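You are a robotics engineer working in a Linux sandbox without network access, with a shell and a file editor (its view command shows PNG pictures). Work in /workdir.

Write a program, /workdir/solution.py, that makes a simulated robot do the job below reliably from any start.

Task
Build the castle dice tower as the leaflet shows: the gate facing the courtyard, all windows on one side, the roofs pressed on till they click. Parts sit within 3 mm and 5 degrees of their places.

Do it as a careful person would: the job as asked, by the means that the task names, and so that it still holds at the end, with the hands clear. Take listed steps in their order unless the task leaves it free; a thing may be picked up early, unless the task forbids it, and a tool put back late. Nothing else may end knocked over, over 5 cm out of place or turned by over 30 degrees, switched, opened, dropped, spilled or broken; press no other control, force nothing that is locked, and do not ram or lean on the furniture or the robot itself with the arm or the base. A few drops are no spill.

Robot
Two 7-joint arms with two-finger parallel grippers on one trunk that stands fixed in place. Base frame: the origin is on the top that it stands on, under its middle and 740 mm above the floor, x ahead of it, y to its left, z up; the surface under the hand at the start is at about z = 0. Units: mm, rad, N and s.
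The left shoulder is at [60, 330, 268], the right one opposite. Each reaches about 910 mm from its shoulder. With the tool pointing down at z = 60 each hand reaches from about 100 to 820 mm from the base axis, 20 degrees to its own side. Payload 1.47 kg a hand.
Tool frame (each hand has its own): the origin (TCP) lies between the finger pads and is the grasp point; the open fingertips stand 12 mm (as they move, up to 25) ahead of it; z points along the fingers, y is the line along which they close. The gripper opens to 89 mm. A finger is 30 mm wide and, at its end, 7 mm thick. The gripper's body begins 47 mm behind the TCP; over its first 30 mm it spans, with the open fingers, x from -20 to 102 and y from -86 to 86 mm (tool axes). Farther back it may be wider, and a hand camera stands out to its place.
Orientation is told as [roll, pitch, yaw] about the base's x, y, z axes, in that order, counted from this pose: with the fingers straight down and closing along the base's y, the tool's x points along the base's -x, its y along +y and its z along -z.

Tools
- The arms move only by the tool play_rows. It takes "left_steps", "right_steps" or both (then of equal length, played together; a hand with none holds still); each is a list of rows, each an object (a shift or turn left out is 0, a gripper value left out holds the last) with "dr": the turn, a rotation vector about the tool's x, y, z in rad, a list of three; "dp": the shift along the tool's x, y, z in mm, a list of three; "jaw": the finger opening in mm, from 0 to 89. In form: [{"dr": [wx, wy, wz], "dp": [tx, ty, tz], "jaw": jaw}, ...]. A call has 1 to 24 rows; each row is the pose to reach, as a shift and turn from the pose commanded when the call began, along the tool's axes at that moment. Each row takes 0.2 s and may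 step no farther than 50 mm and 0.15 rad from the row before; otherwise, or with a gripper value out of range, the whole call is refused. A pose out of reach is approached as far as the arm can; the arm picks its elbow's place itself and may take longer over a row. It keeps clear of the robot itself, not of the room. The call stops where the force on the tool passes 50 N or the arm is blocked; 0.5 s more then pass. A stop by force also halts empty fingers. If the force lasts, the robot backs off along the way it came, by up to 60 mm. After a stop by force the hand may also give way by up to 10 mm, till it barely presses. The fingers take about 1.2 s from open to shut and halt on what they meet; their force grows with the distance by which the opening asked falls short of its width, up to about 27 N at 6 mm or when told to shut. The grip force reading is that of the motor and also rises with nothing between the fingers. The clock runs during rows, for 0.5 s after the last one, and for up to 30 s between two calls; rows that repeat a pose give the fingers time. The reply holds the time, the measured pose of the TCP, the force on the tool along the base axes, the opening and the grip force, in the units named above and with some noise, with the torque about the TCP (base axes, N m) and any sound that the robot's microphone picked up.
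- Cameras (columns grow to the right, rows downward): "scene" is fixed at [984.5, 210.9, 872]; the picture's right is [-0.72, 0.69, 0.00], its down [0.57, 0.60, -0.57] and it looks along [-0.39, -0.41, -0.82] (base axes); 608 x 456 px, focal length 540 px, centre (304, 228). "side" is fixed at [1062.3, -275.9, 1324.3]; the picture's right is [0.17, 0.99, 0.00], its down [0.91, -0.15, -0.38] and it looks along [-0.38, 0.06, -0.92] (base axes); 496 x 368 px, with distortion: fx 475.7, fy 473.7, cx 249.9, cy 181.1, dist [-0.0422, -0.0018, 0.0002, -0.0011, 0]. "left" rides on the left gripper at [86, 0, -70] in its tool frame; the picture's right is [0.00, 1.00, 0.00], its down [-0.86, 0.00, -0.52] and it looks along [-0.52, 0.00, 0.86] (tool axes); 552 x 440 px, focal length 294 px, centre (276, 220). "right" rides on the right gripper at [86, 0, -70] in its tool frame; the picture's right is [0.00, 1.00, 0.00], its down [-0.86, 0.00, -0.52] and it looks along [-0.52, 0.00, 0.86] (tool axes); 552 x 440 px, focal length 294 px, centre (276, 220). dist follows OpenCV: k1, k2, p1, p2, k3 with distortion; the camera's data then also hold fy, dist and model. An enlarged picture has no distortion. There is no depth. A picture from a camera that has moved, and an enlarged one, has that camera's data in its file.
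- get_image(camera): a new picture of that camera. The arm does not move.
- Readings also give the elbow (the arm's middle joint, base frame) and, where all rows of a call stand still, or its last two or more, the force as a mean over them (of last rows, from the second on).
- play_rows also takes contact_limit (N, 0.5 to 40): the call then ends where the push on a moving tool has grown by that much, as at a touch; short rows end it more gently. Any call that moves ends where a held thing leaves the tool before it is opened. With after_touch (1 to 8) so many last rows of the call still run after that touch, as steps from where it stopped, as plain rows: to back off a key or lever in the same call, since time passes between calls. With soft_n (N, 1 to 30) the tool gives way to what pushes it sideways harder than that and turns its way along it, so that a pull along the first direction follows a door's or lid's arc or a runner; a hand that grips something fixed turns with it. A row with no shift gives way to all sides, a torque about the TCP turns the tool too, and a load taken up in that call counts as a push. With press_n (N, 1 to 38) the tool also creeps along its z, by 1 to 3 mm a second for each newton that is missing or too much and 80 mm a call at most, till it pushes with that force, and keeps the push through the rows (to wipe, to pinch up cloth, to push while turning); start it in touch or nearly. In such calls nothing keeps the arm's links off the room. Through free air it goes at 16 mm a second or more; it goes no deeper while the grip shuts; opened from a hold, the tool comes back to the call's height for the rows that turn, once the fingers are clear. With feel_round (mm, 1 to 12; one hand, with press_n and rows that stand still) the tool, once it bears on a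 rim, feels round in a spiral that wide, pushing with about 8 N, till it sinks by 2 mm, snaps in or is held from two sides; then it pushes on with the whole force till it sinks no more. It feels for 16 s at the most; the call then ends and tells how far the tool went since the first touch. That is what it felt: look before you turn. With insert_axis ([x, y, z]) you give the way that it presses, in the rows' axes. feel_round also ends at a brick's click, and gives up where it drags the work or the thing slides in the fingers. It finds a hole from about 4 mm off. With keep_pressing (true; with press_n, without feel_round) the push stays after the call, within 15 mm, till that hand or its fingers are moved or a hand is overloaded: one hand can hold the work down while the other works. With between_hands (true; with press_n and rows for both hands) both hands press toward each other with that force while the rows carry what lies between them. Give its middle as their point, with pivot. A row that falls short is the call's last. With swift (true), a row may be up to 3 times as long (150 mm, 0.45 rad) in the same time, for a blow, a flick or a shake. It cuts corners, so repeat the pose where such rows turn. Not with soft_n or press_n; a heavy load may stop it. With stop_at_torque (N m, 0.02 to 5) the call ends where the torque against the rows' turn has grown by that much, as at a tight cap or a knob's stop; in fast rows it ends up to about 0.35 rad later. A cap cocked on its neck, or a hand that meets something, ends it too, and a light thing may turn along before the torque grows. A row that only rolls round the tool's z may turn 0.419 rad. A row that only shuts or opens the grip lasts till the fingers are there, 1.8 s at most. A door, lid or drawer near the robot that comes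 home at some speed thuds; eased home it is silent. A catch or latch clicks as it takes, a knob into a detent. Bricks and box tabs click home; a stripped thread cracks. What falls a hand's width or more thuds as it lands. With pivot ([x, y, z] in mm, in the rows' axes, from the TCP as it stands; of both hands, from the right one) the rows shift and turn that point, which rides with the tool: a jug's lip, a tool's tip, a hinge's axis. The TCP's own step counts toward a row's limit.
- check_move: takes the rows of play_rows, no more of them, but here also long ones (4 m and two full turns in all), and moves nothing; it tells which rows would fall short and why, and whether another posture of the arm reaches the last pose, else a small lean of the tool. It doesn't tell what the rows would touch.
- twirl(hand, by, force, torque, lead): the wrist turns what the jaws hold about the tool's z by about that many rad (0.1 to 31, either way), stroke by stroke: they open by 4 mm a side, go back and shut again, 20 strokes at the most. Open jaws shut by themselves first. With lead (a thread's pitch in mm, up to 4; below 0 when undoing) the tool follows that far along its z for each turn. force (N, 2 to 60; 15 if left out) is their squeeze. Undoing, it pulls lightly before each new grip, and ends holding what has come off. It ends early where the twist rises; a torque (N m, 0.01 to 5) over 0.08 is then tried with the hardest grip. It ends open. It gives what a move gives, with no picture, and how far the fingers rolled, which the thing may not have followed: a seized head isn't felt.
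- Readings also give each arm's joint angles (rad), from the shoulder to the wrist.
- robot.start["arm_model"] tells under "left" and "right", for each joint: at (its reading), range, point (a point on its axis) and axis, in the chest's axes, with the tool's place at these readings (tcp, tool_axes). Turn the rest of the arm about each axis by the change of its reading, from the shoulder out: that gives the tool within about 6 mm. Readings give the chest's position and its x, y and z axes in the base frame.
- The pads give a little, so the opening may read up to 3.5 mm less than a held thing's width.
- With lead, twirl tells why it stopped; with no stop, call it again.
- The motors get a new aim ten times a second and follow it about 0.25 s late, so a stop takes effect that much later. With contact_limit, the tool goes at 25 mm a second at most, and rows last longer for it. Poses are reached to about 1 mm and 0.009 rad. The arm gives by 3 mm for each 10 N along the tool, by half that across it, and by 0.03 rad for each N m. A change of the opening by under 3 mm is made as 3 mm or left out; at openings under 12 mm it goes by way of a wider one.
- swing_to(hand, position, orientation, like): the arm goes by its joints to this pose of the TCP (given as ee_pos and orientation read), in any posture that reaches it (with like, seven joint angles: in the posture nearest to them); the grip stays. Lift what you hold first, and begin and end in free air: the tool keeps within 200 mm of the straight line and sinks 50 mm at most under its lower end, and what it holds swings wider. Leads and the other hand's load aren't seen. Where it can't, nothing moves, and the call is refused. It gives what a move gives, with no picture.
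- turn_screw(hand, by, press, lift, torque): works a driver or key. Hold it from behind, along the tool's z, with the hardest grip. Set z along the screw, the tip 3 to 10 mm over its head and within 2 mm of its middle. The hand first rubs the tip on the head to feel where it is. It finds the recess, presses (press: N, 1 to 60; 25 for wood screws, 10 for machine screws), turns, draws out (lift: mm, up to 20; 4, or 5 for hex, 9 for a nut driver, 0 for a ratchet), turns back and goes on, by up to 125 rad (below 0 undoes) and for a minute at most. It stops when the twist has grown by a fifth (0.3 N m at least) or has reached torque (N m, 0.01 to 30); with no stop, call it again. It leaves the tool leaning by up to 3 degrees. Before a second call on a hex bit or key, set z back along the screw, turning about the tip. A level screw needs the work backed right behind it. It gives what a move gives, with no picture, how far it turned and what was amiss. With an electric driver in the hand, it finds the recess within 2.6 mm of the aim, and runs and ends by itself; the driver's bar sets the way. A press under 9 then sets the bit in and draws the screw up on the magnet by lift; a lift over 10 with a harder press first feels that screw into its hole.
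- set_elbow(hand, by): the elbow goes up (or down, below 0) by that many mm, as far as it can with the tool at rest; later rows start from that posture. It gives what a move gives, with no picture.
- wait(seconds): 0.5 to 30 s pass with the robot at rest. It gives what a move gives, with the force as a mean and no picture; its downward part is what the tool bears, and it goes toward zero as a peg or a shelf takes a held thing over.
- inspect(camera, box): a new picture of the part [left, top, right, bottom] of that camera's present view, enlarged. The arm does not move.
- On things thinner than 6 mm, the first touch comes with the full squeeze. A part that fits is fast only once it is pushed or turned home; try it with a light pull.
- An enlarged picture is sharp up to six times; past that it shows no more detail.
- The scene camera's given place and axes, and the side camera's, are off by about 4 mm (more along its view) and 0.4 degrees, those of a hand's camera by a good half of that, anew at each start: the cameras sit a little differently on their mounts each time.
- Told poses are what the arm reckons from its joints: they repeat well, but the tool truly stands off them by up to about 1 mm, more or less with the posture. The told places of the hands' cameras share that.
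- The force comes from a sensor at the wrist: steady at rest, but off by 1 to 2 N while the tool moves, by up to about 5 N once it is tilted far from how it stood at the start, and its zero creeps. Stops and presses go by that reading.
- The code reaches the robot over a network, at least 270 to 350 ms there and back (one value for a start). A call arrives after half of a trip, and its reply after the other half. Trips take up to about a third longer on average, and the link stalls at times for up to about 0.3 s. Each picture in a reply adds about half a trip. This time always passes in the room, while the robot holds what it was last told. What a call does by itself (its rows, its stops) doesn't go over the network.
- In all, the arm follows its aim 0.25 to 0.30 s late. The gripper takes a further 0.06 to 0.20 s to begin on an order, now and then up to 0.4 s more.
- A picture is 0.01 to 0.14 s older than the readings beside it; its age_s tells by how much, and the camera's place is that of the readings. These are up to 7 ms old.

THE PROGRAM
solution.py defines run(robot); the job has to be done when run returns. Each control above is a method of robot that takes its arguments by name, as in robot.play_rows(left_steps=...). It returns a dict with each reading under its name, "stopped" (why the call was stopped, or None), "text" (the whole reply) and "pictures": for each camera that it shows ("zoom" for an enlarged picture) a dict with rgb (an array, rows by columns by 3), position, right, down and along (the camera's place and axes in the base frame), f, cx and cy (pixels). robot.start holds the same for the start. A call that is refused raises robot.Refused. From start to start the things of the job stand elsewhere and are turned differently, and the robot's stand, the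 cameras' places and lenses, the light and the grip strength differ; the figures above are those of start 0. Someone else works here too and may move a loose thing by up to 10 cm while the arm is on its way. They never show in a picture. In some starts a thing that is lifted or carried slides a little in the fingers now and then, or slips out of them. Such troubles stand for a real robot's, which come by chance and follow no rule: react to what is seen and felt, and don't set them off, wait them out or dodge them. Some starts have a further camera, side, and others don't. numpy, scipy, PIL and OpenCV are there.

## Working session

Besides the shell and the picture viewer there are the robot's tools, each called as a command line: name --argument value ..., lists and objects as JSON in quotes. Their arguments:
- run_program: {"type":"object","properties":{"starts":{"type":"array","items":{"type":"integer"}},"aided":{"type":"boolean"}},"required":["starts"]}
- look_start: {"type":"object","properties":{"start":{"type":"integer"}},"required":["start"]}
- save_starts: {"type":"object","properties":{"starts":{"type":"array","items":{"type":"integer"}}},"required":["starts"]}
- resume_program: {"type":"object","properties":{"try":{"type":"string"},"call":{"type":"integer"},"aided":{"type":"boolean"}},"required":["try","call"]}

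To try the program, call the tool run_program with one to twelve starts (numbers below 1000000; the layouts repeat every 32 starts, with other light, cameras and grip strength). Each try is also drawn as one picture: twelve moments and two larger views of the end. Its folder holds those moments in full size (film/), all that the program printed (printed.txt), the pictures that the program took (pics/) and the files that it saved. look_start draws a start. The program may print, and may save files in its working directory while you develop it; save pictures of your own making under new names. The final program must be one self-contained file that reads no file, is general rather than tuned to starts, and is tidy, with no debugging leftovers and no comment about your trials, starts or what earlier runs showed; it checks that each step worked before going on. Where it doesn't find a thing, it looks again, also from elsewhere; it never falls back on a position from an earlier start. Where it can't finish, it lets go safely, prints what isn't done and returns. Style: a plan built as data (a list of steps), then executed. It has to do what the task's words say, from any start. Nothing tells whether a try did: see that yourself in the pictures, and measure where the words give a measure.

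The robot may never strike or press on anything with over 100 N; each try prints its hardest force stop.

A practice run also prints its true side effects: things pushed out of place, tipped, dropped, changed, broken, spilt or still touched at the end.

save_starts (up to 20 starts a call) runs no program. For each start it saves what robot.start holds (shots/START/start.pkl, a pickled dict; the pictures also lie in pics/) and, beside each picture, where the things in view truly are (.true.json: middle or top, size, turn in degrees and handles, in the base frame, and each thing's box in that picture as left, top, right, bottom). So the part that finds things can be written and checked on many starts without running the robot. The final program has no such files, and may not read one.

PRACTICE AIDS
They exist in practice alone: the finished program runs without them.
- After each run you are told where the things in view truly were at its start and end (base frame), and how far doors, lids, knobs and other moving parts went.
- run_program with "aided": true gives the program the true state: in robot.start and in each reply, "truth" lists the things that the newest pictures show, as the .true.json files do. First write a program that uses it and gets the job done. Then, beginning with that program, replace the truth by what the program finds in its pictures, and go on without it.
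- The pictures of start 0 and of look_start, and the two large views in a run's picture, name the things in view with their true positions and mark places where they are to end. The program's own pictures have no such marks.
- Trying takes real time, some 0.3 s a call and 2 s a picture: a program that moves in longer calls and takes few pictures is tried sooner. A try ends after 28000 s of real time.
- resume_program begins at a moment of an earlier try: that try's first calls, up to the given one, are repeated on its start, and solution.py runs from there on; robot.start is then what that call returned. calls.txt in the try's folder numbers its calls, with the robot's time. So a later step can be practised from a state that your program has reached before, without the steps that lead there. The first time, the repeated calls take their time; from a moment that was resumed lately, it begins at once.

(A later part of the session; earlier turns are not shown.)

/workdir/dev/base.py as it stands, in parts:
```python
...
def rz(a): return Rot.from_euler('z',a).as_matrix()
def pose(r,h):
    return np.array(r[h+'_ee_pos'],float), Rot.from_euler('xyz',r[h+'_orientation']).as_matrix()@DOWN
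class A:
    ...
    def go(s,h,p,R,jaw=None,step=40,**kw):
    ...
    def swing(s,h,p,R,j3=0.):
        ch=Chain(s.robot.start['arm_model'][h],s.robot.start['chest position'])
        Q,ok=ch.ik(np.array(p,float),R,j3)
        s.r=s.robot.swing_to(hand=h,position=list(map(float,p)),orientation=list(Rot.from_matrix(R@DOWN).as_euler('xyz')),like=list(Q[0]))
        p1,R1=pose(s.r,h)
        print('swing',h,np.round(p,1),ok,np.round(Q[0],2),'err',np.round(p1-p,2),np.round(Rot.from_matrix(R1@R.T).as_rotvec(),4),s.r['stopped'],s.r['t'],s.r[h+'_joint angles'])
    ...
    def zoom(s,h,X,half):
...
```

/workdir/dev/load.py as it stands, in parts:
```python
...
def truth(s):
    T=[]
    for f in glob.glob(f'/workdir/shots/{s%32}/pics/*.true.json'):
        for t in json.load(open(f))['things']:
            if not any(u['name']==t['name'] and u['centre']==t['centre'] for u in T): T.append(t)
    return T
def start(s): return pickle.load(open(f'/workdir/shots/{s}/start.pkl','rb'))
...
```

```bash
cd /workdir; cat tmp/lay.py; python3 - <<E
import sys; sys.path.insert(0,'dev')
from load import *
for s in range(32):
    T=truth(s)
    g=lambda n:[t for t in T if n in t['name']]
    f=lambda t:(int(t['centre'][0]),int(t['centre'][1]),int(t.get('yaw',t.get('turn',0))))
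    print(s,'court',[f(t) for t in g('courtyard')],'leaf',[f(t) for t in g('leaflet')],'gate',[f(t) for t in g('gatehouse')],'short',[f(t) for t in g('short')])
E
```

```text
import json,glob,numpy as np
for s in range(32):
    T=[]
    for f in glob.glob(f'shots/{s}/pics/*.true.json'):
        for t in json.load(open(f))['things']:
            if not any(u['name']==t['name'] and u['centre']==t['centre'] for u in T): T.append(t)
    c=[t for t in T if t['name']=='castle courtyard'][0]
    g=[t for t in T if 'gate' in t['name']][0]
    r=[t for t in T if 'short' in t['name']][0]
    print(s,len(T),'court',c['centre'][:2],c['yaw'],'gate',g['centre'][:2],g['yaw'],'short',r['centre'][:2],r['yaw'],'roofs',[t['tilt'] for t in T if 'roof' in t['name']], sorted(set(t['name'] for t in T if 'storey' in t['name'] or 'roof' in t['name'] or 'penn' in t['name'])) if s<3 else len(set(t['name'] for t in T)))
0 court [(556, -203, 81)] leaf [] gate [(491, -430, 92)] short [(650, 170, 180)]
1 court [(461, -43, 71)] leaf [] gate [(591, -241, 131)] short [(277, 298, -140)]
2 court [(519, -167, 155)] leaf [] gate [(491, -446, 94)] short [(650, 170, 180)]
3 court [(520, -181, -140)] leaf [] gate [(488, -425, 88)] short [(647, 168, 178)]
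4 court [(587, -203, -86)] leaf [] gate [(485, -433, 90)] short [(650, 170, 180)]
5 court [(538, -162, -150)] leaf [] gate [(493, -444, 93)] short [(650, 170, 180)]
6 court [(539, -176, -140)] leaf [] gate [(495, -447, 88)] short [(649, 192, -177)]
7 court [(542, -180, 35)] leaf [] gate [(495, -421, 89)] short [(650, 170, 180)]
8 court [(573, -191, -123)] leaf [] gate [(492, -432, 92)] short [(650, 170, 180)]
9 court [(516, -173, -164)] leaf [] gate [(490, -448, 93)] short [(642, 180, -177)]
10 court [(544, -186, -162)] leaf [] gate [(492, -460, 96)] short [(661, 179, 178)]
11 court [(568, -177, -110)] leaf [] gate [(498, -434, 94)] short [(650, 170, 180)]
12 court [(523, -178, 33)] leaf [] gate [(492, -432, 90)] short [(656, 172, 179)]
13 court [(538, -188, 60)] leaf [] gate [(500, -438, 95)] short [(666, 170, 176)]
14 court [(444, -89, 51)] leaf [] gate [(565, -225, 135)] short [(269, 297, -135)]
15 court [(545, -169, -141)] leaf [] gate [(489, -470, 97)] short [(650, 170, 180)]
16 court [(546, -180, -178)] leaf [] gate [(490, -442, 98)] short [(650, 170, 180)]
17 court [(569, -191, -22)] leaf [] gate [(499, -437, 85)] short [(650, 170, 180)]
18 court [(534, -201, -33)] leaf [] gate [(509, -402, 82)] short [(648, 180, -177)]
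19 court [(470, 9, -135)] leaf [] gate [(554, -223, 136)] short [(269, 297, -135)]
20 court [(534, -193, 52)] leaf [] gate [(492, -446, 87)] short [(650, 170, 180)]
21 court [(556, -209, 34)] leaf [] gate [(484, -413, 90)] short [(663, 169, 177)]
22 court [(522, -186, 170)] leaf [] gate [(497, -435, 84)] short [(657, 165, 177)]
23 court [(555, -177, -166)] leaf [] gate [(489, -446, 96)] short [(642, 172, 180)]
24 court [(536, -184, -26)] leaf [] gate [(511, -387, 82)] short [(663, 173, 174)]
25 court [(472, 5, 5)] leaf [] gate [(586, -239, 133)] short [(276, 304, -137)]
26 court [(535, -202, -92)] leaf [] gate [(485, -412, 94)] short [(642, 181, -180)]
27 court [(529, -181, -100)] leaf [] gate [(485, -409, 93)] short [(665, 165, 172)]
28 court [(463, -55, -143)] leaf [] gate [(554, -224, 136)] short [(269, 297, -135)]
29 court [(550, -233, -11)] leaf [] gate [(498, -443, 89)] short [(651, 168, 176)]
30 court [(567, -179, 111)] leaf [] gate [(493, -443, 97)] short [(650, 170, 180)]
31 court [(568, -194, 102)] leaf [] gate [(497, -447, 85)] short [(651, 184, -177)]
```

```bash
cd /workdir; cat > tmp/e1.py <<'E'
def H(h): return rz(np.radians(h))@np.diag([1.,-1,-1])
def tip(o): return 12+np.sqrt(55**2-(o/2-9)**2)-42.04
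def run(robot):
    a=A(robot); T=robot.start['truth']
    g=lambda n:[t for t in T if n in t['name']]
    c=g('courtyard')[0]; cy=c['yaw']; C=np.array(c['centre'][:2]+[0])
    def at(x,y): return C+rz(np.radians(cy))@[x,y,0]
    def move(h,src,hs,width,height,depth,dst,hd,zrim,off=(0,0),press=10,feel=3,zt=160):
        src=np.array(src[:2]+[0.]); z=4+height-depth+tip(width)
        a.swing(h,src+[0,0,z+60],H(hs))
        a.go(h,src+[0,0,z+60],H(hs),jaw=min(89,width+18))
        a.go(h,src+[0,0,z],H(hs))
        a.r=robot.play_rows(**{h+'_steps':[dict(jaw=0)]}); print(a.r['text'])
        a.go(h,src+[0,0,z+zrim+50],H(hs))
        dst=dst+[off[0],off[1],0]
        a.swing(h,dst+[0,0,z-4+zrim+50],H(hd))
        a.go(h,dst+[0,0,z-4+zrim+3],H(hd))
        a.r=robot.play_rows(**{h+'_steps':[dict(dp=[0,0,0])]*2},press_n=press,feel_round=feel); print('FEEL',a.r['text'])
        p,R=pose(a.r,h); print('RESULT',p-dst-[0,0,z-4+zrim])
        a.r=robot.play_rows(**{h+'_steps':[dict(jaw=min(89,width+14))]})
        a.go(h,p+[0,0,70],R)
    a.swing('left',[300,400,300],H(90))
    P=sorted(g('pillar'),key=lambda t:t['centre'][1])
    move('right',P[0]['centre'],0,20,44,14,at(81,-36),cy-90,14,(1,-1))
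    move('right',P[1]['centre'],0,20,44,14,at(81,36),cy-90,14,(0,0))
    L=sorted(g('long'),key=lambda t:t['centre'][0])
    move('right',L[0]['centre'],90,4.5,34,16,at(19,-36),cy,14,(1,1))
    G=g('gatehouse')[0]
    move('right',G['centre'],G['yaw']-90,56,60,18,at(-64,0),cy-90,14,(1,-1))
    G=g('beige')[0]
    move('right',G['centre'],G['yaw']-90,56,48,18,at(-64,0),cy-90,68,(1,1))
    a.zoom('scene',at(0,0)+[0,0,40],150)
E
cat dev/base.py dev/kin.py tmp/e1.py > solution.py
```

```text
(no output)
```

run_program --starts '[0]' --aided true

```text
start 0: the program ran to its end; ended at 155 s after 52 calls; force stops 0; side effects: none; picture: runs/009_start0/film.png
truly, at the start (base frame, mm): castle courtyard middle [556.0, -203.0, 7.0], turned 81.0 degrees; grey gatehouse middle [491.0, -430.0, 34.0], turned 92.0 degrees; beige storey middle [614.0, -546.0, 28.0], turned 92.0 degrees; purple storey middle [611.0, -426.0, 28.0], turned 92.0 degrees; battlement crown middle [494.0, -550.0, 24.0], turned 92.0 degrees; long rampart middle [650.0, 50.0, 21.0], turned 90.0 degrees; long rampart middle [595.0, 50.0, 21.0], turned 90.0 degrees; short rampart middle [650.0, 170.0, 21.0], turned 180.0 degrees; corner pillar middle [465.0, 0.0, 26.0], turned 90.0 degrees; red pennant middle [465.0, 125.0, 30.0], turned 90.0 degrees; corner pillar middle [465.0, 55.0, 26.0], turned 90.0 degrees; yellow pennant middle [465.0, 190.0, 30.0], turned 90.0 degrees; blue turret roof middle [533.0, 5.0, 17.0], turned 90.0 degrees; blue turret roof middle [511.0, 48.0, 11.0], turned -99.0 degrees; blue turret roof middle [542.0, 94.0, 11.0], turned -59.0 degrees; blue turret roof middle [533.0, 170.0, 17.0], turned 90.0 degrees
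truly, at the end (base frame, mm): castle courtyard middle [553.0, -211.0, 7.0], turned 80.0 degrees; grey gatehouse middle [550.0, -265.0, 44.0], turned 81.0 degrees; beige storey middle [550.0, -265.0, 92.0], turned 81.0 degrees; purple storey middle [611.0, -426.0, 28.0], turned 92.0 degrees; battlement crown middle [494.0, -550.0, 24.0], turned 92.0 degrees; long rampart middle [650.0, 50.0, 21.0], turned 90.0 degrees; long rampart middle [598.0, -191.0, 50.0], turned 85.0 degrees; short rampart middle [650.0, 170.0, 21.0], turned 180.0 degrees; corner pillar middle [603.0, -137.0, 30.0], turned 80.0 degrees; red pennant middle [465.0, 125.0, 30.0], turned 90.0 degrees; corner pillar middle [534.0, -114.0, 36.0], turned 81.0 degrees; yellow pennant middle [465.0, 190.0, 30.0], turned 90.0 degrees; blue turret roof middle [533.0, 5.0, 17.0], turned 90.0 degrees; blue turret roof middle [511.0, 48.0, 11.0], turned -99.0 degrees; blue turret roof middle [542.0, 94.0, 11.0], turned -59.0 degrees; blue turret roof middle [533.0, 170.0, 17.0], turned 90.0 degrees
0]
left_orientation: [0.002, -0.002, -1.572]
left_wrist_force: [-0.2, 0.6, 0.4]
left_mean force: [-0.26, 0.61, 0.43]
left_moment: [-0.08, -0.04, 0.0]
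left_opening: 88.9
left_gripper_force: 0.1
left_joint angles: [-0.291, -0.806, 0.003, 2.491, 0.005, 1.456, 1.281]
left_elbow: [-107.9, 279.7, 509.0]
right_ee_pos: [614.1, -545.9, 55.5]
right_orientation: [0.0, -0.003, -3.107]
right_wrist_force: [-0.1, 0.2, 0.3]
right_mean force: [-0.14, 0.08, 0.21]
right_moment: [-0.03, -0.01, 0.01]
right_opening: 56.2
right_gripper_force: 26.5
right_joint angles: [-0.356, 0.623, -0.017, 1.684, 0.01, 0.838, -0.414]
right_elbow: [260.0, -404.8, 475.0]
right joints allow a turn about the tool's z of: [4.014, -3.142]
chest position: [0.0, 0.1, 268.1]
chest axes: [[1.0, 0.0, 0.0], [0.0, 1.0, 0.0], [0.0, 0.0, 1.0]]
go right [ 614.  -546.   173.6] err [ 0.2  -0.2   0.43] [-0.0001  0.003  -0.0003] None [] 142.2 [-0.354, 0.468, -0.021, 1.567, 0.009, 1.108, -0.412]
swing right [ 547.  -265.2  169.6] [ True] [0.13 0.13 0.   2.05 0.   0.95 0.29] err [-0.19  0.51 -0.27] [0.0044 0.0023 0.0015] None 144.3 [0.11, 0.136, 0.023, 2.053, 0.0, 0.956, 0.288]
go right [ 547.  -265.2  122.6] err [ 0.71 -0.89  2.93] [-0.0008 -0.0049 -0.0005] None [] 145.6 [0.11, 0.199, 0.021, 2.11, -0.009, 0.827, 0.295]
FEEL t: 151.7
left_ee_pos: [300.1, 400.0, 300.0]
left_orientation: [0.002, -0.002, -1.57]
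left_wrist_force: [-0.3, 0.8, 0.3]
left_mean force: [-0.25, 0.7, 0.37]
left_moment: [-0.12, -0.05, 0.0]
left_opening: 88.9
left_gripper_force: 0.1
left_joint angles: [-0.291, -0.806, 0.003, 2.491, 0.005, 1.456, 1.281]
left_elbow: [-107.9, 279.7, 509.0]
right_ee_pos: [550.2, -264.8, 119.8]
right_orientation: [0.007, 0.009, 2.986]
right_wrist_force: [-0.7, -0.1, 0.7]
right_mean force: [-1.18, -0.57, 6.99]
right_moment: [-0.02, -0.03, 0.0]
right_opening: 56.2
right_gripper_force: 26.3
right_joint angles: [0.115, 0.215, 0.021, 2.107, -0.019, 0.813, 0.304]
right_elbow: [173.2, -315.9, 543.1]
right joints allow a turn about the tool's z of: [2.793, -3.491]
the right tool went since the first touch: [2.4, 1.1, -5.8]
chest position: [0.0, 0.1, 268.1]
chest axes: [[1.0, 0.0, 0.0], [0.0, 1.0, 0.0], [0.0, 0.0, 1.0]]
stopped in row 2 (right hand): it sank and bears again, or is held from two sides; the commanded pose is now the measured one
RESULT [3.21180576 0.4120538  0.2260484 ]
go right [ 550.2 -264.8  189.8] err [-0.3 -0.3 -0.3] [-0.0003 -0.002   0.    ] None [] 154.4 [0.113, 0.112, 0.023, 2.023, -0.014, 0.998, 0.298]
```

```bash
cd /workdir; grep -v "^left_\|^chest\|elbow\|joints allow\|joint angles:" runs/009_start0/printed.txt | cut -c1-220
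```

```text
swing left [300 400 300] [ True] [-0.28 -0.81  0.    2.49  0.    1.46  1.29] err [-0.2  0.5  0.3] [-0.002  -0.002   0.0008] None 5.2 [-0.291, -0.808, 0.002, 2.491, 0.003, 1.457, 1.281]
swing right [465.   0. 119.] [ True] [0.68 0.3  0.   1.99 0.   0.85 0.68] err [ 0.3   0.2  -0.15] [-0.002   0.     -0.0016] None 9.8 [0.689, 0.304, -0.005, 1.983, 0.0, 0.857, 0.686]
go right [465.   0. 119.] err [-0.5   0.2  -0.05] [-0.002   0.     -0.0004] None [] 11.3 [0.689, 0.302, -0.005, 1.984, 0.0, 0.857, 0.684]
go right [465.   0.  59.] err [-0.5  -0.6   0.05] [-0.002  -0.      0.0004] None [] 12.7 [0.686, 0.408, -0.002, 2.028, 0.0, 0.705, 0.684]
t: 14.4
right_ee_pos: [465.2, -0.9, 59.3]
right_orientation: [-0.002, 0.003, -3.142]
right_wrist_force: [0.3, -0.4, 0.3]
right_mean force: [0.26, -0.27, 0.14]
right_moment: [0.02, 0.02, 0.0]
right_opening: 20.2
right_gripper_force: 27.2
go right [465.   0. 123.] err [ 0.2  -0.   -0.05] [0.004  0.007  0.0004] None [] 15.8 [0.677, 0.297, 0.003, 1.979, 0.007, 0.867, 0.677]
swing right [ 605.2 -129.6  119. ] [ True] [0.35 0.48 0.   1.72 0.   0.94 0.51] err [-0.13  0.23 -0.55] [-0.0027  0.0024  0.0055] None 17.2 [0.353, 0.482, 0.0, 1.714, -0.003, 0.948, 0.506]
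go right [ 605.2 -129.6   72. ] err [ 0.57 -0.47  1.65] [ 0.0049 -0.0008 -0.0035] None [] 18.4 [0.349, 0.55, 0.002, 1.751, 0.005, 0.84, 0.508]
FEEL t: 30.9
right_ee_pos: [601.5, -138.3, 63.2]
right_orientation: [-0.019, 0.019, 2.993]
right_wrist_force: [5.3, 5.5, 5.7]
right_mean force: [-0.18, -0.08, 7.02]
right_moment: [0.2, -0.25, -0.06]
right_opening: 20.2
right_gripper_force: 27.3
the right tool went since the first touch: [-3.9, -8.8, -0.2]
RESULT [-3.72797193 -8.67111485 -5.75090834]
go right [ 601.5 -138.3  133.2] err [-4.4 -3.4 -7.6] [-0.0187  0.017  -0.0003] None [] 34.0 [0.339, 0.431, 0.0, 1.772, -0.003, 0.934, 0.49]
swing right [465.  55. 119.] [ True] [0.76 0.41 0.   1.82 0.   0.91 0.76] err [ 0.4  -0.7   0.25] [ 0.      0.     -0.0036] None 36.4 [0.75, 0.41, 0.009, 1.824, -0.005, 0.908, 0.764]
go right [465.  55. 119.] err [-0.4   0.1   0.45] [0.     0.     0.0066] None [] 38.8 [0.75, 0.41, 0.01, 1.824, -0.005, 0.908, 0.759]
go right [465.  55.  59.] err [ 0.2   0.6  -0.05] [-0.     -0.002  -0.0016] None [] 40.1 [0.75, 0.511, 0.012, 1.861, -0.009, 0.768, 0.77]
t: 41.8
right_ee_pos: [464.7, 55.2, 58.4]
right_orientation: [0.0, 0.0, 3.14]
right_wrist_force: [-0.1, 0.2, -0.3]
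right_mean force: [0.12, 0.13, -0.18]
right_moment: [-0.03, -0.01, 0.0]
right_opening: 20.2
right_gripper_force: 26.8
go right [465.  55. 123.] err [-0.1   0.1  -0.25] [ 0.      0.     -0.0016] None [] 43.3 [0.747, 0.405, 0.016, 1.82, -0.009, 0.915, 0.768]
swing right [ 533.1 -117.4  119. ] [ True] [0.42 0.29 0.   2.   0.   0.85 0.58] err [-0.41  0.47  0.05] [-0.0003 -0.002   0.0015] None 44.8 [0.424, 0.29, 0.0, 2.004, 0.0, 0.848, 0.581]
go right [ 533.1 -117.4   72. ] err [ 0.19 -0.73 -0.65] [ 0.      0.     -0.0005] None [] 46.0 [0.422, 0.375, -0.002, 2.035, 0.0, 0.731, 0.578]
FEEL t: 63.7
right_ee_pos: [533.1, -114.3, 68.3]
right_orientation: [-0.004, 0.003, 2.976]
right_wrist_force: [-1.9, -1.2, 8.1]
right_mean force: [-0.12, -0.36, 7.5]
right_moment: [-0.02, 0.13, 0.02]
right_opening: 20.2
right_gripper_force: 27.0
the right tool went since the first touch: [-1.2, 3.2, -0.1]
RESULT [-0.01441141  3.06560367 -0.65090834]
go right [ 533.1 -114.3  138.3] err [-0.3 -0.1 -5. ] [-0.0021 -0.0007  0.009 ] None [] 67.0 [0.421, 0.269, 0.009, 1.988, -0.002, 0.881, 0.586]
swing right [595.   50.  106.5] [ True] [ 0.62  0.76  0.    1.29  0.    1.09 -0.95] err [-0.1   0.1   0.16] [-0.004   0.002   0.0018] None 69.9 [0.606, 0.77, 0.019, 1.278, -0.017, 1.098, -0.946]
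go right [595.   50.  106.5] err [-0.1  -0.2   0.36] [ 0.004  -0.003  -0.0002] None [] 71.5 [0.604, 0.759, 0.021, 1.297, -0.016, 1.08, -0.946]
go right [595.   50.   46.5] err [ 0.7   0.8  -0.04] [ 0.002  -0.002  -0.0002] None [] 72.8 [0.6, 0.848, 0.026, 1.323, -0.023, 0.969, -0.941]
t: 74.5
right_ee_pos: [595.3, 50.5, 45.7]
right_orientation: [0.0, 0.0, -1.57]
right_wrist_force: [0.0, 0.0, 0.1]
right_mean force: [0.04, -0.09, 0.14]
right_moment: [0.01, 0.03, 0.01]
right_opening: 4.7
right_gripper_force: 25.8
go right [595.   50.  110.5] err [-0.7  -0.4   0.66] [ 0.002  -0.002   0.0008] None [] 76.0 [0.595, 0.756, 0.033, 1.29, -0.026, 1.094, -0.941]
swing right [ 595.5 -188.9  106.5] [ True] [ 0.26  0.41  0.    1.86  0.    0.87 -1.16] err [0.87 0.87 0.26] [-0.002   0.0003 -0.0031] None 78.4 [0.244, 0.417, 0.017, 1.852, -0.01, 0.874, -1.145]
go right [ 595.5 -188.9   59.5] err [ 3.57 -0.43 13.26] [ 0.0038 -0.0077 -0.0001] None [] 79.7 [0.236, 0.476, 0.021, 1.874, -0.01, 0.782, -1.152]
FEEL t: 96.8
right_ee_pos: [596.9, -190.4, 72.7]
right_orientation: [0.012, 0.003, -1.634]
right_wrist_force: [2.8, -1.6, 7.7]
right_mean force: [0.14, -0.75, 7.99]
right_moment: [-0.09, -0.17, 0.06]
right_opening: 4.7
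right_gripper_force: 25.5
the right tool went since the first touch: [-2.2, -1.1, -0.1]
RESULT [ 1.3709649  -1.53443773 16.15577609]
go right [ 596.9 -190.4  142.7] err [-3.6  0.3 -5.7] [ 0.0001  0.002  -0.005 ] None [] 100.9 [0.197, 0.356, 0.065, 1.854, -0.028, 0.922, -1.227]
swing right [ 491.  -430.   127.6] [ True] [-0.23  0.05  0.    2.29  0.    0.8  -0.26] err [-0.1  -0.4  -0.27] [ 0.0002 -0.005  -0.0033] None 103.1 [-0.176, 0.049, -0.054, 2.299, 0.007, 0.789, -0.267]
go right [ 491.  -430.   127.6] err [-0.3   0.6   0.43] [-0.0002  0.006  -0.0003] None [] 104.8 [-0.175, 0.052, -0.052, 2.288, 0.002, 0.806, -0.264]
go right [ 491.  -430.    67.6] err [0.4  0.3  0.33] [ 0.0021 -0.0019 -0.0003] None [] 106.0 [-0.176, 0.178, -0.051, 2.34, 0.019, 0.621, -0.276]
t: 108.3
right_ee_pos: [491.2, -429.7, 68.1]
right_orientation: [-0.002, 0.004, -3.107]
right_wrist_force: [-0.2, -0.2, 0.1]
right_mean force: [-0.17, -0.11, 0.17]
right_moment: [0.03, -0.03, 0.01]
right_opening: 56.2
right_gripper_force: 25.8
go right [ 491.  -430.   131.6] err [ 0.2   0.   -0.57] [-0.0002  0.005   0.0007] None [] 109.7 [-0.173, 0.047, -0.054, 2.285, 0.002, 0.813, -0.264]
swing right [ 547.  -267.2  127.6] [ True] [0.13 0.2  0.   2.11 0.   0.84 0.29] err [-0.09  0.21 -0.67] [ 0.002  -0.0003  0.0005] None 111.3 [0.122, 0.195, 0.005, 2.108, 0.0, 0.838, 0.286]
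go right [ 547.  -267.2   80.6] err [0.21 0.11 1.33] [ 0.0017 -0.0023  0.0005] None [] 112.6 [0.12, 0.279, 0.007, 2.145, 0.0, 0.716, 0.286]
FEEL t: 130.3
right_ee_pos: [550.5, -267.4, 78.1]
right_orientation: [-0.002, 0.005, 2.967]
right_wrist_force: [0.5, 1.7, 6.7]
right_mean force: [-0.35, -0.19, 7.19]
right_moment: [0.2, -0.02, 0.0]
right_opening: 56.2
right_gripper_force: 25.8
the right tool went since the first touch: [2.6, -0.2, 0.0]
RESULT [ 3.51180576 -0.1879462   0.5260484 ]
go right [ 550.5 -267.4  148.1] err [-2.1 -1.2 -5. ] [-0.0061  0.0061  0.017 ] None [] 133.5 [0.122, 0.175, 0.005, 2.084, -0.009, 0.885, 0.29]
swing right [ 614.  -546.   115.6] [ True] [-0.37  0.53  0.    1.65  0.    0.96 -0.41] err [-0.5  -0.8  -0.67] [-0.0031  0.0019 -0.0003] None 135.5 [-0.356, 0.529, -0.019, 1.651, 0.007, 0.962, -0.41]
go right [ 614.  -546.   115.6] err [0.2  1.   0.43] [ 0.0022 -0.0049  0.0007] None [] 137.1 [-0.358, 0.525, -0.016, 1.656, 0.014, 0.956, -0.415]
go right [ 614.  -546.    55.6] err [ 0.3  -0.2   0.03] [-0.0001  0.003  -0.0003] None [] 138.4 [-0.356, 0.623, -0.017, 1.682, 0.012, 0.84, -0.414]
t: 140.6
right_ee_pos: [614.1, -545.9, 55.5]
right_orientation: [0.0, -0.003, -3.107]
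right_wrist_force: [-0.1, 0.2, 0.3]
right_mean force: [-0.14, 0.08, 0.21]
right_moment: [-0.03, -0.01, 0.01]
right_opening: 56.2
right_gripper_force: 26.5
go right [ 614.  -546.   173.6] err [ 0.2  -0.2   0.43] [-0.0001  0.003  -0.0003] None [] 142.2 [-0.354, 0.468, -0.021, 1.567, 0.009, 1.108, -0.412]
swing right [ 547.  -265.2  169.6] [ True] [0.13 0.13 0.   2.05 0.   0.95 0.29] err [-0.19  0.51 -0.27] [0.0044 0.0023 0.0015] None 144.3 [0.11, 0.136, 0.023, 2.053, 0.0, 0.956, 0.288]
go right [ 547.  -265.2  122.6] err [ 0.71 -0.89  2.93] [-0.0008 -0.0049 -0.0005] None [] 145.6 [0.11, 0.199, 0.021, 2.11, -0.009, 0.827, 0.295]
FEEL t: 151.7
right_ee_pos: [550.2, -264.8, 119.8]
right_orientation: [0.007, 0.009, 2.986]
right_wrist_force: [-0.7, -0.1, 0.7]
right_mean force: [-1.18, -0.57, 6.99]
right_moment: [-0.02, -0.03, 0.0]
right_opening: 56.2
right_gripper_force: 26.3
the right tool went since the first touch: [2.4, 1.1, -5.8]
stopped in row 2 (right hand): it sank and bears again, or is held from two sides; the commanded pose is now the measured one
RESULT [3.21180576 0.4120538  0.2260484 ]
go right [ 550.2 -264.8  189.8] err [-0.3 -0.3 -0.3] [-0.0003 -0.002   0.    ] None [] 154.4 [0.113, 0.112, 0.023, 2.023, -0.014, 0.998, 0.298]
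```

View /workdir/runs/009_start0/film.png

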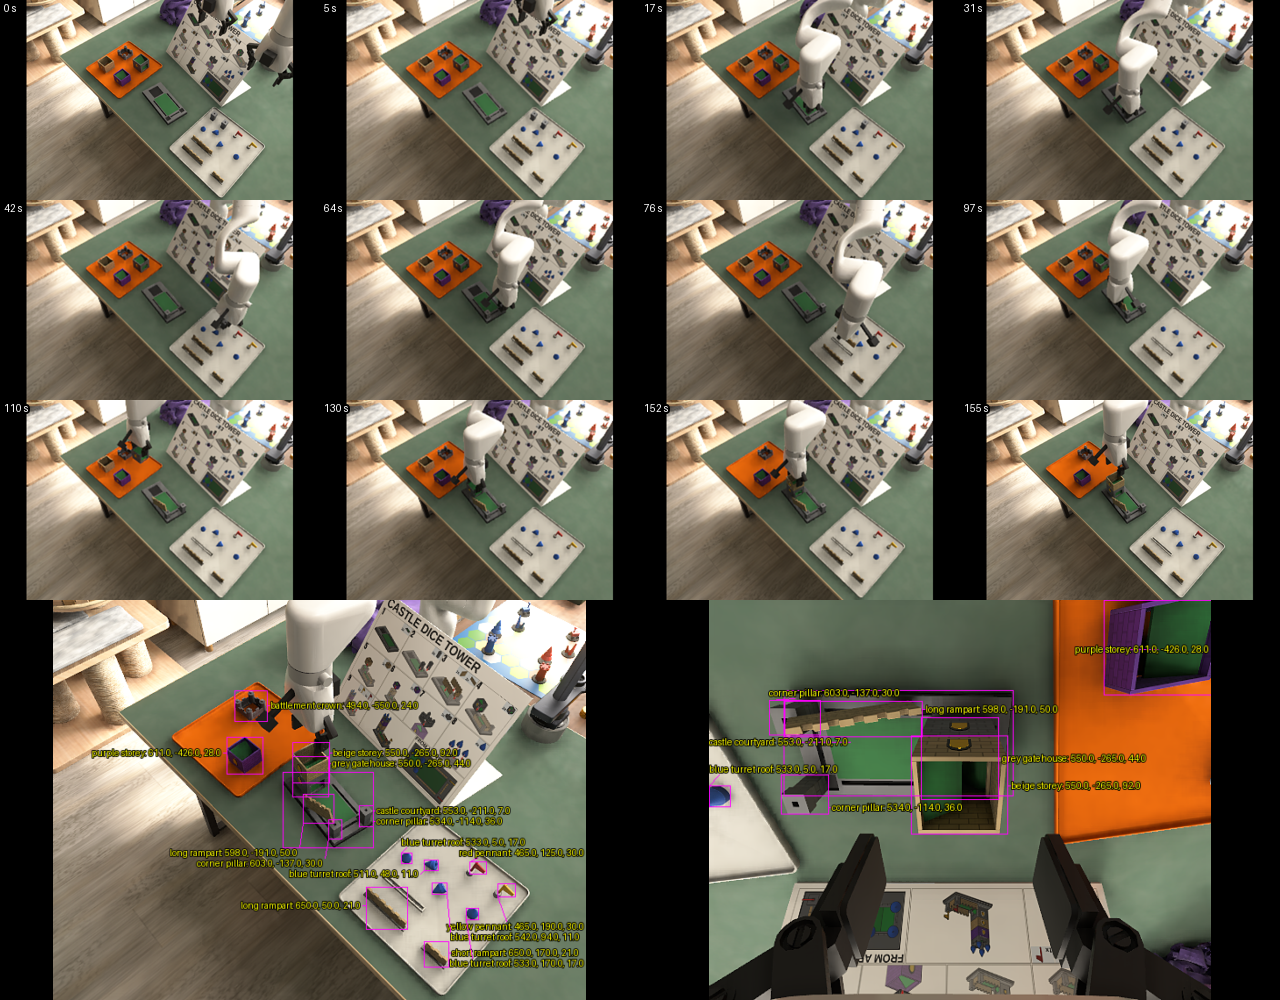

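```bash
cd /workdir; cat > tmp/e2.py <<'E'
def H(h): return rz(np.radians(h))@np.diag([1.,-1,-1])
def tip(o): return 12+np.sqrt(55**2-(o/2-9)**2)-42.04
def run(robot):
    a=A(robot); h='right'
    def look():
        r=robot.get_image(camera='side'); return r['truth']
    T=robot.start['truth']
    g=lambda n,T=T:[t for t in T if n in t['name']]
    def say(tag,ref,R0):
        r=a.r; p,R=pose(r,h)
        extra=[l for l in r['text'].split('\n') if not l.startswith(('left_','right_','chest','t:','right joints','left joints'))]
        print('  ',tag,'t',r['t'],'d',np.round(p-ref,2),'rot',np.round(np.degrees(Rot.from_matrix(R@R0.T).as_rotvec()),2),'F',r[h+'_wrist_force'],r.get(h+'_mean force'),'M',r[h+'_moment'],r[h+'_opening'],extra)
    def rows(p,R,n,hold=2,rnd=True):
        p0,R0=pose(a.r,h)
        dp=R0.T@(np.array(p,float)-p0); dr=Rot.from_matrix(R0.T@R).as_rotvec()
        if rnd: dp=np.round(dp); q=np.radians(.5); dr=np.round(dr/q)*q
        return [dict(dp=list(dp*min(1,(i+1)/n)),dr=list(dr*min(1,(i+1)/n))) for i in range(n+hold)]
    def play(rr,**kw): a.r=robot.play_rows(**{h+'_steps':rr},**kw)
    def go(p,R,jaw=None,**kw):
        p0,R0=pose(a.r,h)
        n=int(max(1,np.ceil(np.linalg.norm(p-p0)/35),np.ceil(Rot.from_matrix(R0.T@R).magnitude()/.14)))
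        rr=rows(p,R,n)
        if jaw is not None: rr[0]['jaw']=jaw
        play(rr,**kw)
    def move(name,src,hs,width,height,depth,host,xy,dh,zrim,tilt,half,off=(0,0),delta=2.,zt=0):
        print('=====',name)
        src=np.array(src[:2]+[0.]); z=4+height-depth+tip(width); L=z-4
        a.swing(h,src+[0,0,z+60],H(hs))
        go(src+[0,0,z+60],H(hs),jaw=min(89,width+18))
        go(src+[0,0,z],H(hs))
        play([dict(jaw=0)])
        go(src+[0,0,z+max(zrim,zt)+50],H(hs))
        TT=look(); c=g('courtyard',TT)[0]; cy=c['yaw']; C=np.array(c['centre'][:2]+[0])
        print('court',C,cy)
        dst=C+rz(np.radians(cy))@[xy[0],xy[1],0]+[off[0],off[1],zrim]
        R0=H(cy+dh); ref=dst+[0,0,L]
        Y=rz(np.radians(cy+dh))
        tl=Y@Rot.from_rotvec(np.radians([-tilt[1],tilt[0],0])).as_matrix()@Y.T   # leans toward +x,+y of Y
        R1=tl@R0
        start=dst+tl@[0,0,L]-Y@[delta,delta,0]*(1 if any(tilt) else 0)
        a.swing(h,start+[0,0,45],R1)
        go(start+[0,0,8],R1); go(start+[0,0,8],R1); say('above',ref,R0)
        ref1=dst+tl@[0,0,L]
        play(rows(start+[0,0,-9],R1,16,0),contact_limit=2); say('touch',ref1,R0)
        if any(tilt):
            s=R1.T@Y@[2*delta,2*delta,0]; s[2]=0
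            for k in range(4):
                play([dict(dp=[0,0,0])]*1+[dict(dp=list(np.round(s/4)))]*5,press_n=3); say('slide',ref1,R0)
                if (pose(a.r,h)[0]-ref1)[2]<-3: break
            p,R=pose(a.r,h)
            dr=Rot.from_matrix(R.T@R0).as_rotvec()
            play([dict(dr=list(dr*min(1,(i+1)/6))) for i in range(10)],press_n=4,pivot=[0,0,float(L)]); say('upright',ref,R0)
        elif 'roof' in name:
            play([dict(dp=[0,0,0])]*8,press_n=8); say('press8',ref,R0)
            play([dict(dp=[0,0,0])]*8,press_n=16); say('press16',ref,R0)
            play([dict(dp=[0,0,0])]*8,press_n=28); say('press28',ref,R0)
        else:
            play(rows(start+[0,0,-20],R1,16,0),contact_limit=3); say('deep',ref1,R0)
        play([dict(jaw=min(89,width+10))]); say('open',ref,R0)
        p,R=pose(a.r,h)
        go(p+[0,0,70],R); say('up',ref+[0,0,70],R0)
    a.swing('left',[300,400,300],H(90))
    P=sorted(g('pillar'),key=lambda t:t['centre'][1])
    move('pillar',P[0]['centre'],0,20,44,14,0,(81,-36),-90,14,(4,4),9,(1,0))
    move('pillar',P[1]['centre'],0,20,44,14,0,(81,36),-90,14,(4,4),9,zt=20)
    L=sorted(g('long'),key=lambda t:t['centre'][0])
    move('long',L[0]['centre'],90,4.5,34,16,0,(19,-36),0,14,(1.5,4),0,zt=30)
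    G=g('gatehouse')[0]
    move('gate',G['centre'],G['yaw']-90,56,60,18,0,(-64,0),-90,14,(2,2),0,zt=40)
    G=g('beige')[0]
    move('beige',G['centre'],G['yaw']-90,56,48,18,0,(-64,0),-90,68,(2,2),0)
    G=g('purple')[0]
    move('purple',G['centre'],G['yaw']-90,56,48,18,0,(-64,0),-90,110,(2,2),0)
    G=g('crown')[0]
    move('crown',G['centre'],G['yaw']-90,56,22,13,0,(-64,0),-90,152,(2,2),0)
    G=[t for t in g('roof') if t['tilt']==0 and t['centre'][1]<50][0]
    move('roof',G['centre'],0,21,26,24,0,(-64+22,22),-90,146+40,(0,0),0)
    G=g('red')[0]
    move('red',G['centre'],90,4.5,52,16,0,(81,-36),0,52,(0,0),0,zt=60)
    a.swing(h,[400,-500,350],H(0))
    a.zoom('scene',[556,-203,90],150)
E
cat dev/base.py dev/kin.py tmp/e2.py > solution.py
```

```text
(no output)
```

run_program --starts '[0]' --aided true

```text
start 0: the program ran to its end; ended at 268 s after 134 calls; force stops 0; side effects: none; picture: runs/010_start0/film.png
truly, at the start (base frame, mm): castle courtyard middle [556.0, -203.0, 7.0], turned 81.0 degrees; grey gatehouse middle [491.0, -430.0, 34.0], turned 92.0 degrees; beige storey middle [614.0, -546.0, 28.0], turned 92.0 degrees; purple storey middle [611.0, -426.0, 28.0], turned 92.0 degrees; battlement crown middle [494.0, -550.0, 24.0], turned 92.0 degrees; long rampart middle [650.0, 50.0, 21.0], turned 90.0 degrees; long rampart middle [595.0, 50.0, 21.0], turned 90.0 degrees; short rampart middle [650.0, 170.0, 21.0], turned 180.0 degrees; corner pillar middle [465.0, 0.0, 26.0], turned 90.0 degrees; red pennant middle [465.0, 125.0, 30.0], turned 90.0 degrees; corner pillar middle [465.0, 55.0, 26.0], turned 90.0 degrees; yellow pennant middle [465.0, 190.0, 30.0], turned 90.0 degrees; blue turret roof middle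 [533.0, 5.0, 17.0], turned 90.0 degrees; blue turret roof middle [511.0, 48.0, 11.0], turned -99.0 degrees; blue turret roof middle [542.0, 94.0, 11.0], turned -59.0 degrees; blue turret roof middle [533.0, 170.0, 17.0], turned 90.0 degrees
truly, at the end (base frame, mm): castle courtyard middle [556.0, -203.0, 7.0], turned 81.0 degrees; grey gatehouse middle [546.0, -266.0, 38.0], turned 81.0 degrees; beige storey middle [546.0, -266.0, 86.0], turned 82.0 degrees; purple storey middle [546.0, -266.0, 128.0], turned 82.0 degrees; battlement crown middle [544.0, -267.0, 171.0], turned 87.0 degrees; long rampart middle [650.0, 50.0, 21.0], turned 90.0 degrees; long rampart middle [595.0, -190.0, 25.0], turned 81.0 degrees; short rampart middle [650.0, 170.0, 21.0], turned -180.0 degrees; corner pillar middle [605.0, -129.0, 30.0], turned 81.0 degrees; red pennant middle [638.0, -13.0, 10.0], turned 9.0 degrees; corner pillar middle [533.0, -118.0, 30.0], turned 81.0 degrees; yellow pennant middle [465.0, 190.0, 29.0], turned 90.0 degrees; blue turret roof middle [527.0, -242.0, 199.0], turned 88.0 degrees; blue turret roof middle [511.0, 48.0, 11.0], turned -99.0 degrees; blue turret roof middle [542.0, 94.0, 11.0], turned -58.0 degrees; blue turret roof middle [533.0, 170.0, 17.0], turned 90.0 degrees
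 0.09] F [-0.1, 0.3, 1.0] None M [-0.05, 0.0, 0.0] 20.9 ["stopped in row 15 (right hand): the force on the tool changed by as much as was asked; the commanded pose now lies on the row's line, as far along as the tool got"]
   press8 t 232.3 d [ 1.3   0.84 -5.44] rot [ 0.17 -0.38  0.2 ] F [-2.7, 0.2, 8.3] [-2.41, 0.15, 7.38] M [-0.02, 0.05, 0.01] 20.9 []
   press16 t 234.8 d [ 1.9   1.44 -6.74] rot [ 0.19 -0.61  0.2 ] F [-4.0, 0.4, 14.6] [-4.19, 0.22, 14.35] M [-0.05, 0.07, 0.01] 20.9 []
   press28 t 237.3 d [  3.9    1.34 -19.84] rot [ 0.13 -1.01  0.09] F [-5.9, -0.2, 27.4] [-4.51, 0.04, 20.99] M [-0.16, 0.21, -0.04] 20.9 ['heard: snap']
   open t 239.2 d [  3.6    1.34 -19.64] rot [ 0.14 -0.95 -0.03] F [-0.2, 0.8, 0.9] [-0.46, 0.6, 0.98] M [0.01, 0.03, -0.01] 30.2 []
   up t 240.8 d [  1.4   -0.46 -36.94] rot [ 0.13 -0.25 -0.03] F [-0.1, -0.1, 0.0] [-0.28, -0.06, 0.42] M [0.0, -0.02, 0.01] 30.2 []
===== red
swing right [465.  125.  124.5] [ True] [ 0.84  0.57  0.    1.56  0.    1.01 -0.73] err [ 0.4  -0.9  -0.14] [ 0.001  -0.     -0.0022] None 244.0 [0.819, 0.565, 0.03, 1.566, -0.017, 1.011, -0.717]
court [ 556. -203.    0.] 81.0
swing right [ 604.2 -128.6  157.5] [ True] [ 0.35  0.43  0.    1.67  0.    1.04 -1.06] err [-0.03 -0.77  0.36] [-0.0033 -0.0015  0.0019] None 254.0 [0.342, 0.431, 0.014, 1.674, -0.01, 1.037, -1.054]
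   above t 257.3 d [-0.53 -0.07  8.26] rot [-0.19 -0.09  0.11] F [0.1, 0.4, 0.2] [-0.01, 0.31, 0.29] M [-0.06, 0.02, 0.0] 4.7 []
   touch t 260.3 d [ 0.47  0.23 -0.14] rot [-0.17  0.03  0.11] F [-0.5, 0.0, 0.8] None M [-0.02, -0.03, 0.0] 4.7 ["stopped in row 11 (right hand): the force on the tool changed by as much as was asked; the commanded pose now lies on the row's line, as far along as the tool got"]
   deep t 261.8 d [ 0.97  0.33 -0.14] rot [-0.17  0.03  0.11] F [-0.3, 0.0, 1.1] None M [-0.01, 0.0, 0.01] 4.7 ["stopped in row 3 (right hand): the force on the tool changed by as much as was asked; the commanded pose now lies on the row's line, as far along as the tool got"]
   open t 263.3 d [-0.53  0.33  0.06] rot [-0.17  0.03  0.11] F [-0.2, 0.1, 0.2] [-0.18, 0.01, 0.43] M [-0.02, -0.02, 0.01] 14.8 ['heard: thud']
   up t 264.9 d [ 0.27 -0.17 -0.54] rot [-0.17  0.03  0.11] F [-0.1, -0.1, 0.3] [-0.33, 0.05, 0.66] M [0.01, -0.02, 0.0] 14.8 []
swing right [ 400 -500  350] [ True] [-0.46 -0.33  0.    2.02 -0.    1.45 -0.46] err [-0.2  0.3 -0.3] [ 0.002  -0.003  -0.0046] None 267.1 [-0.471, -0.332, 0.003, 2.028, 0.005, 1.445, -0.463]
```

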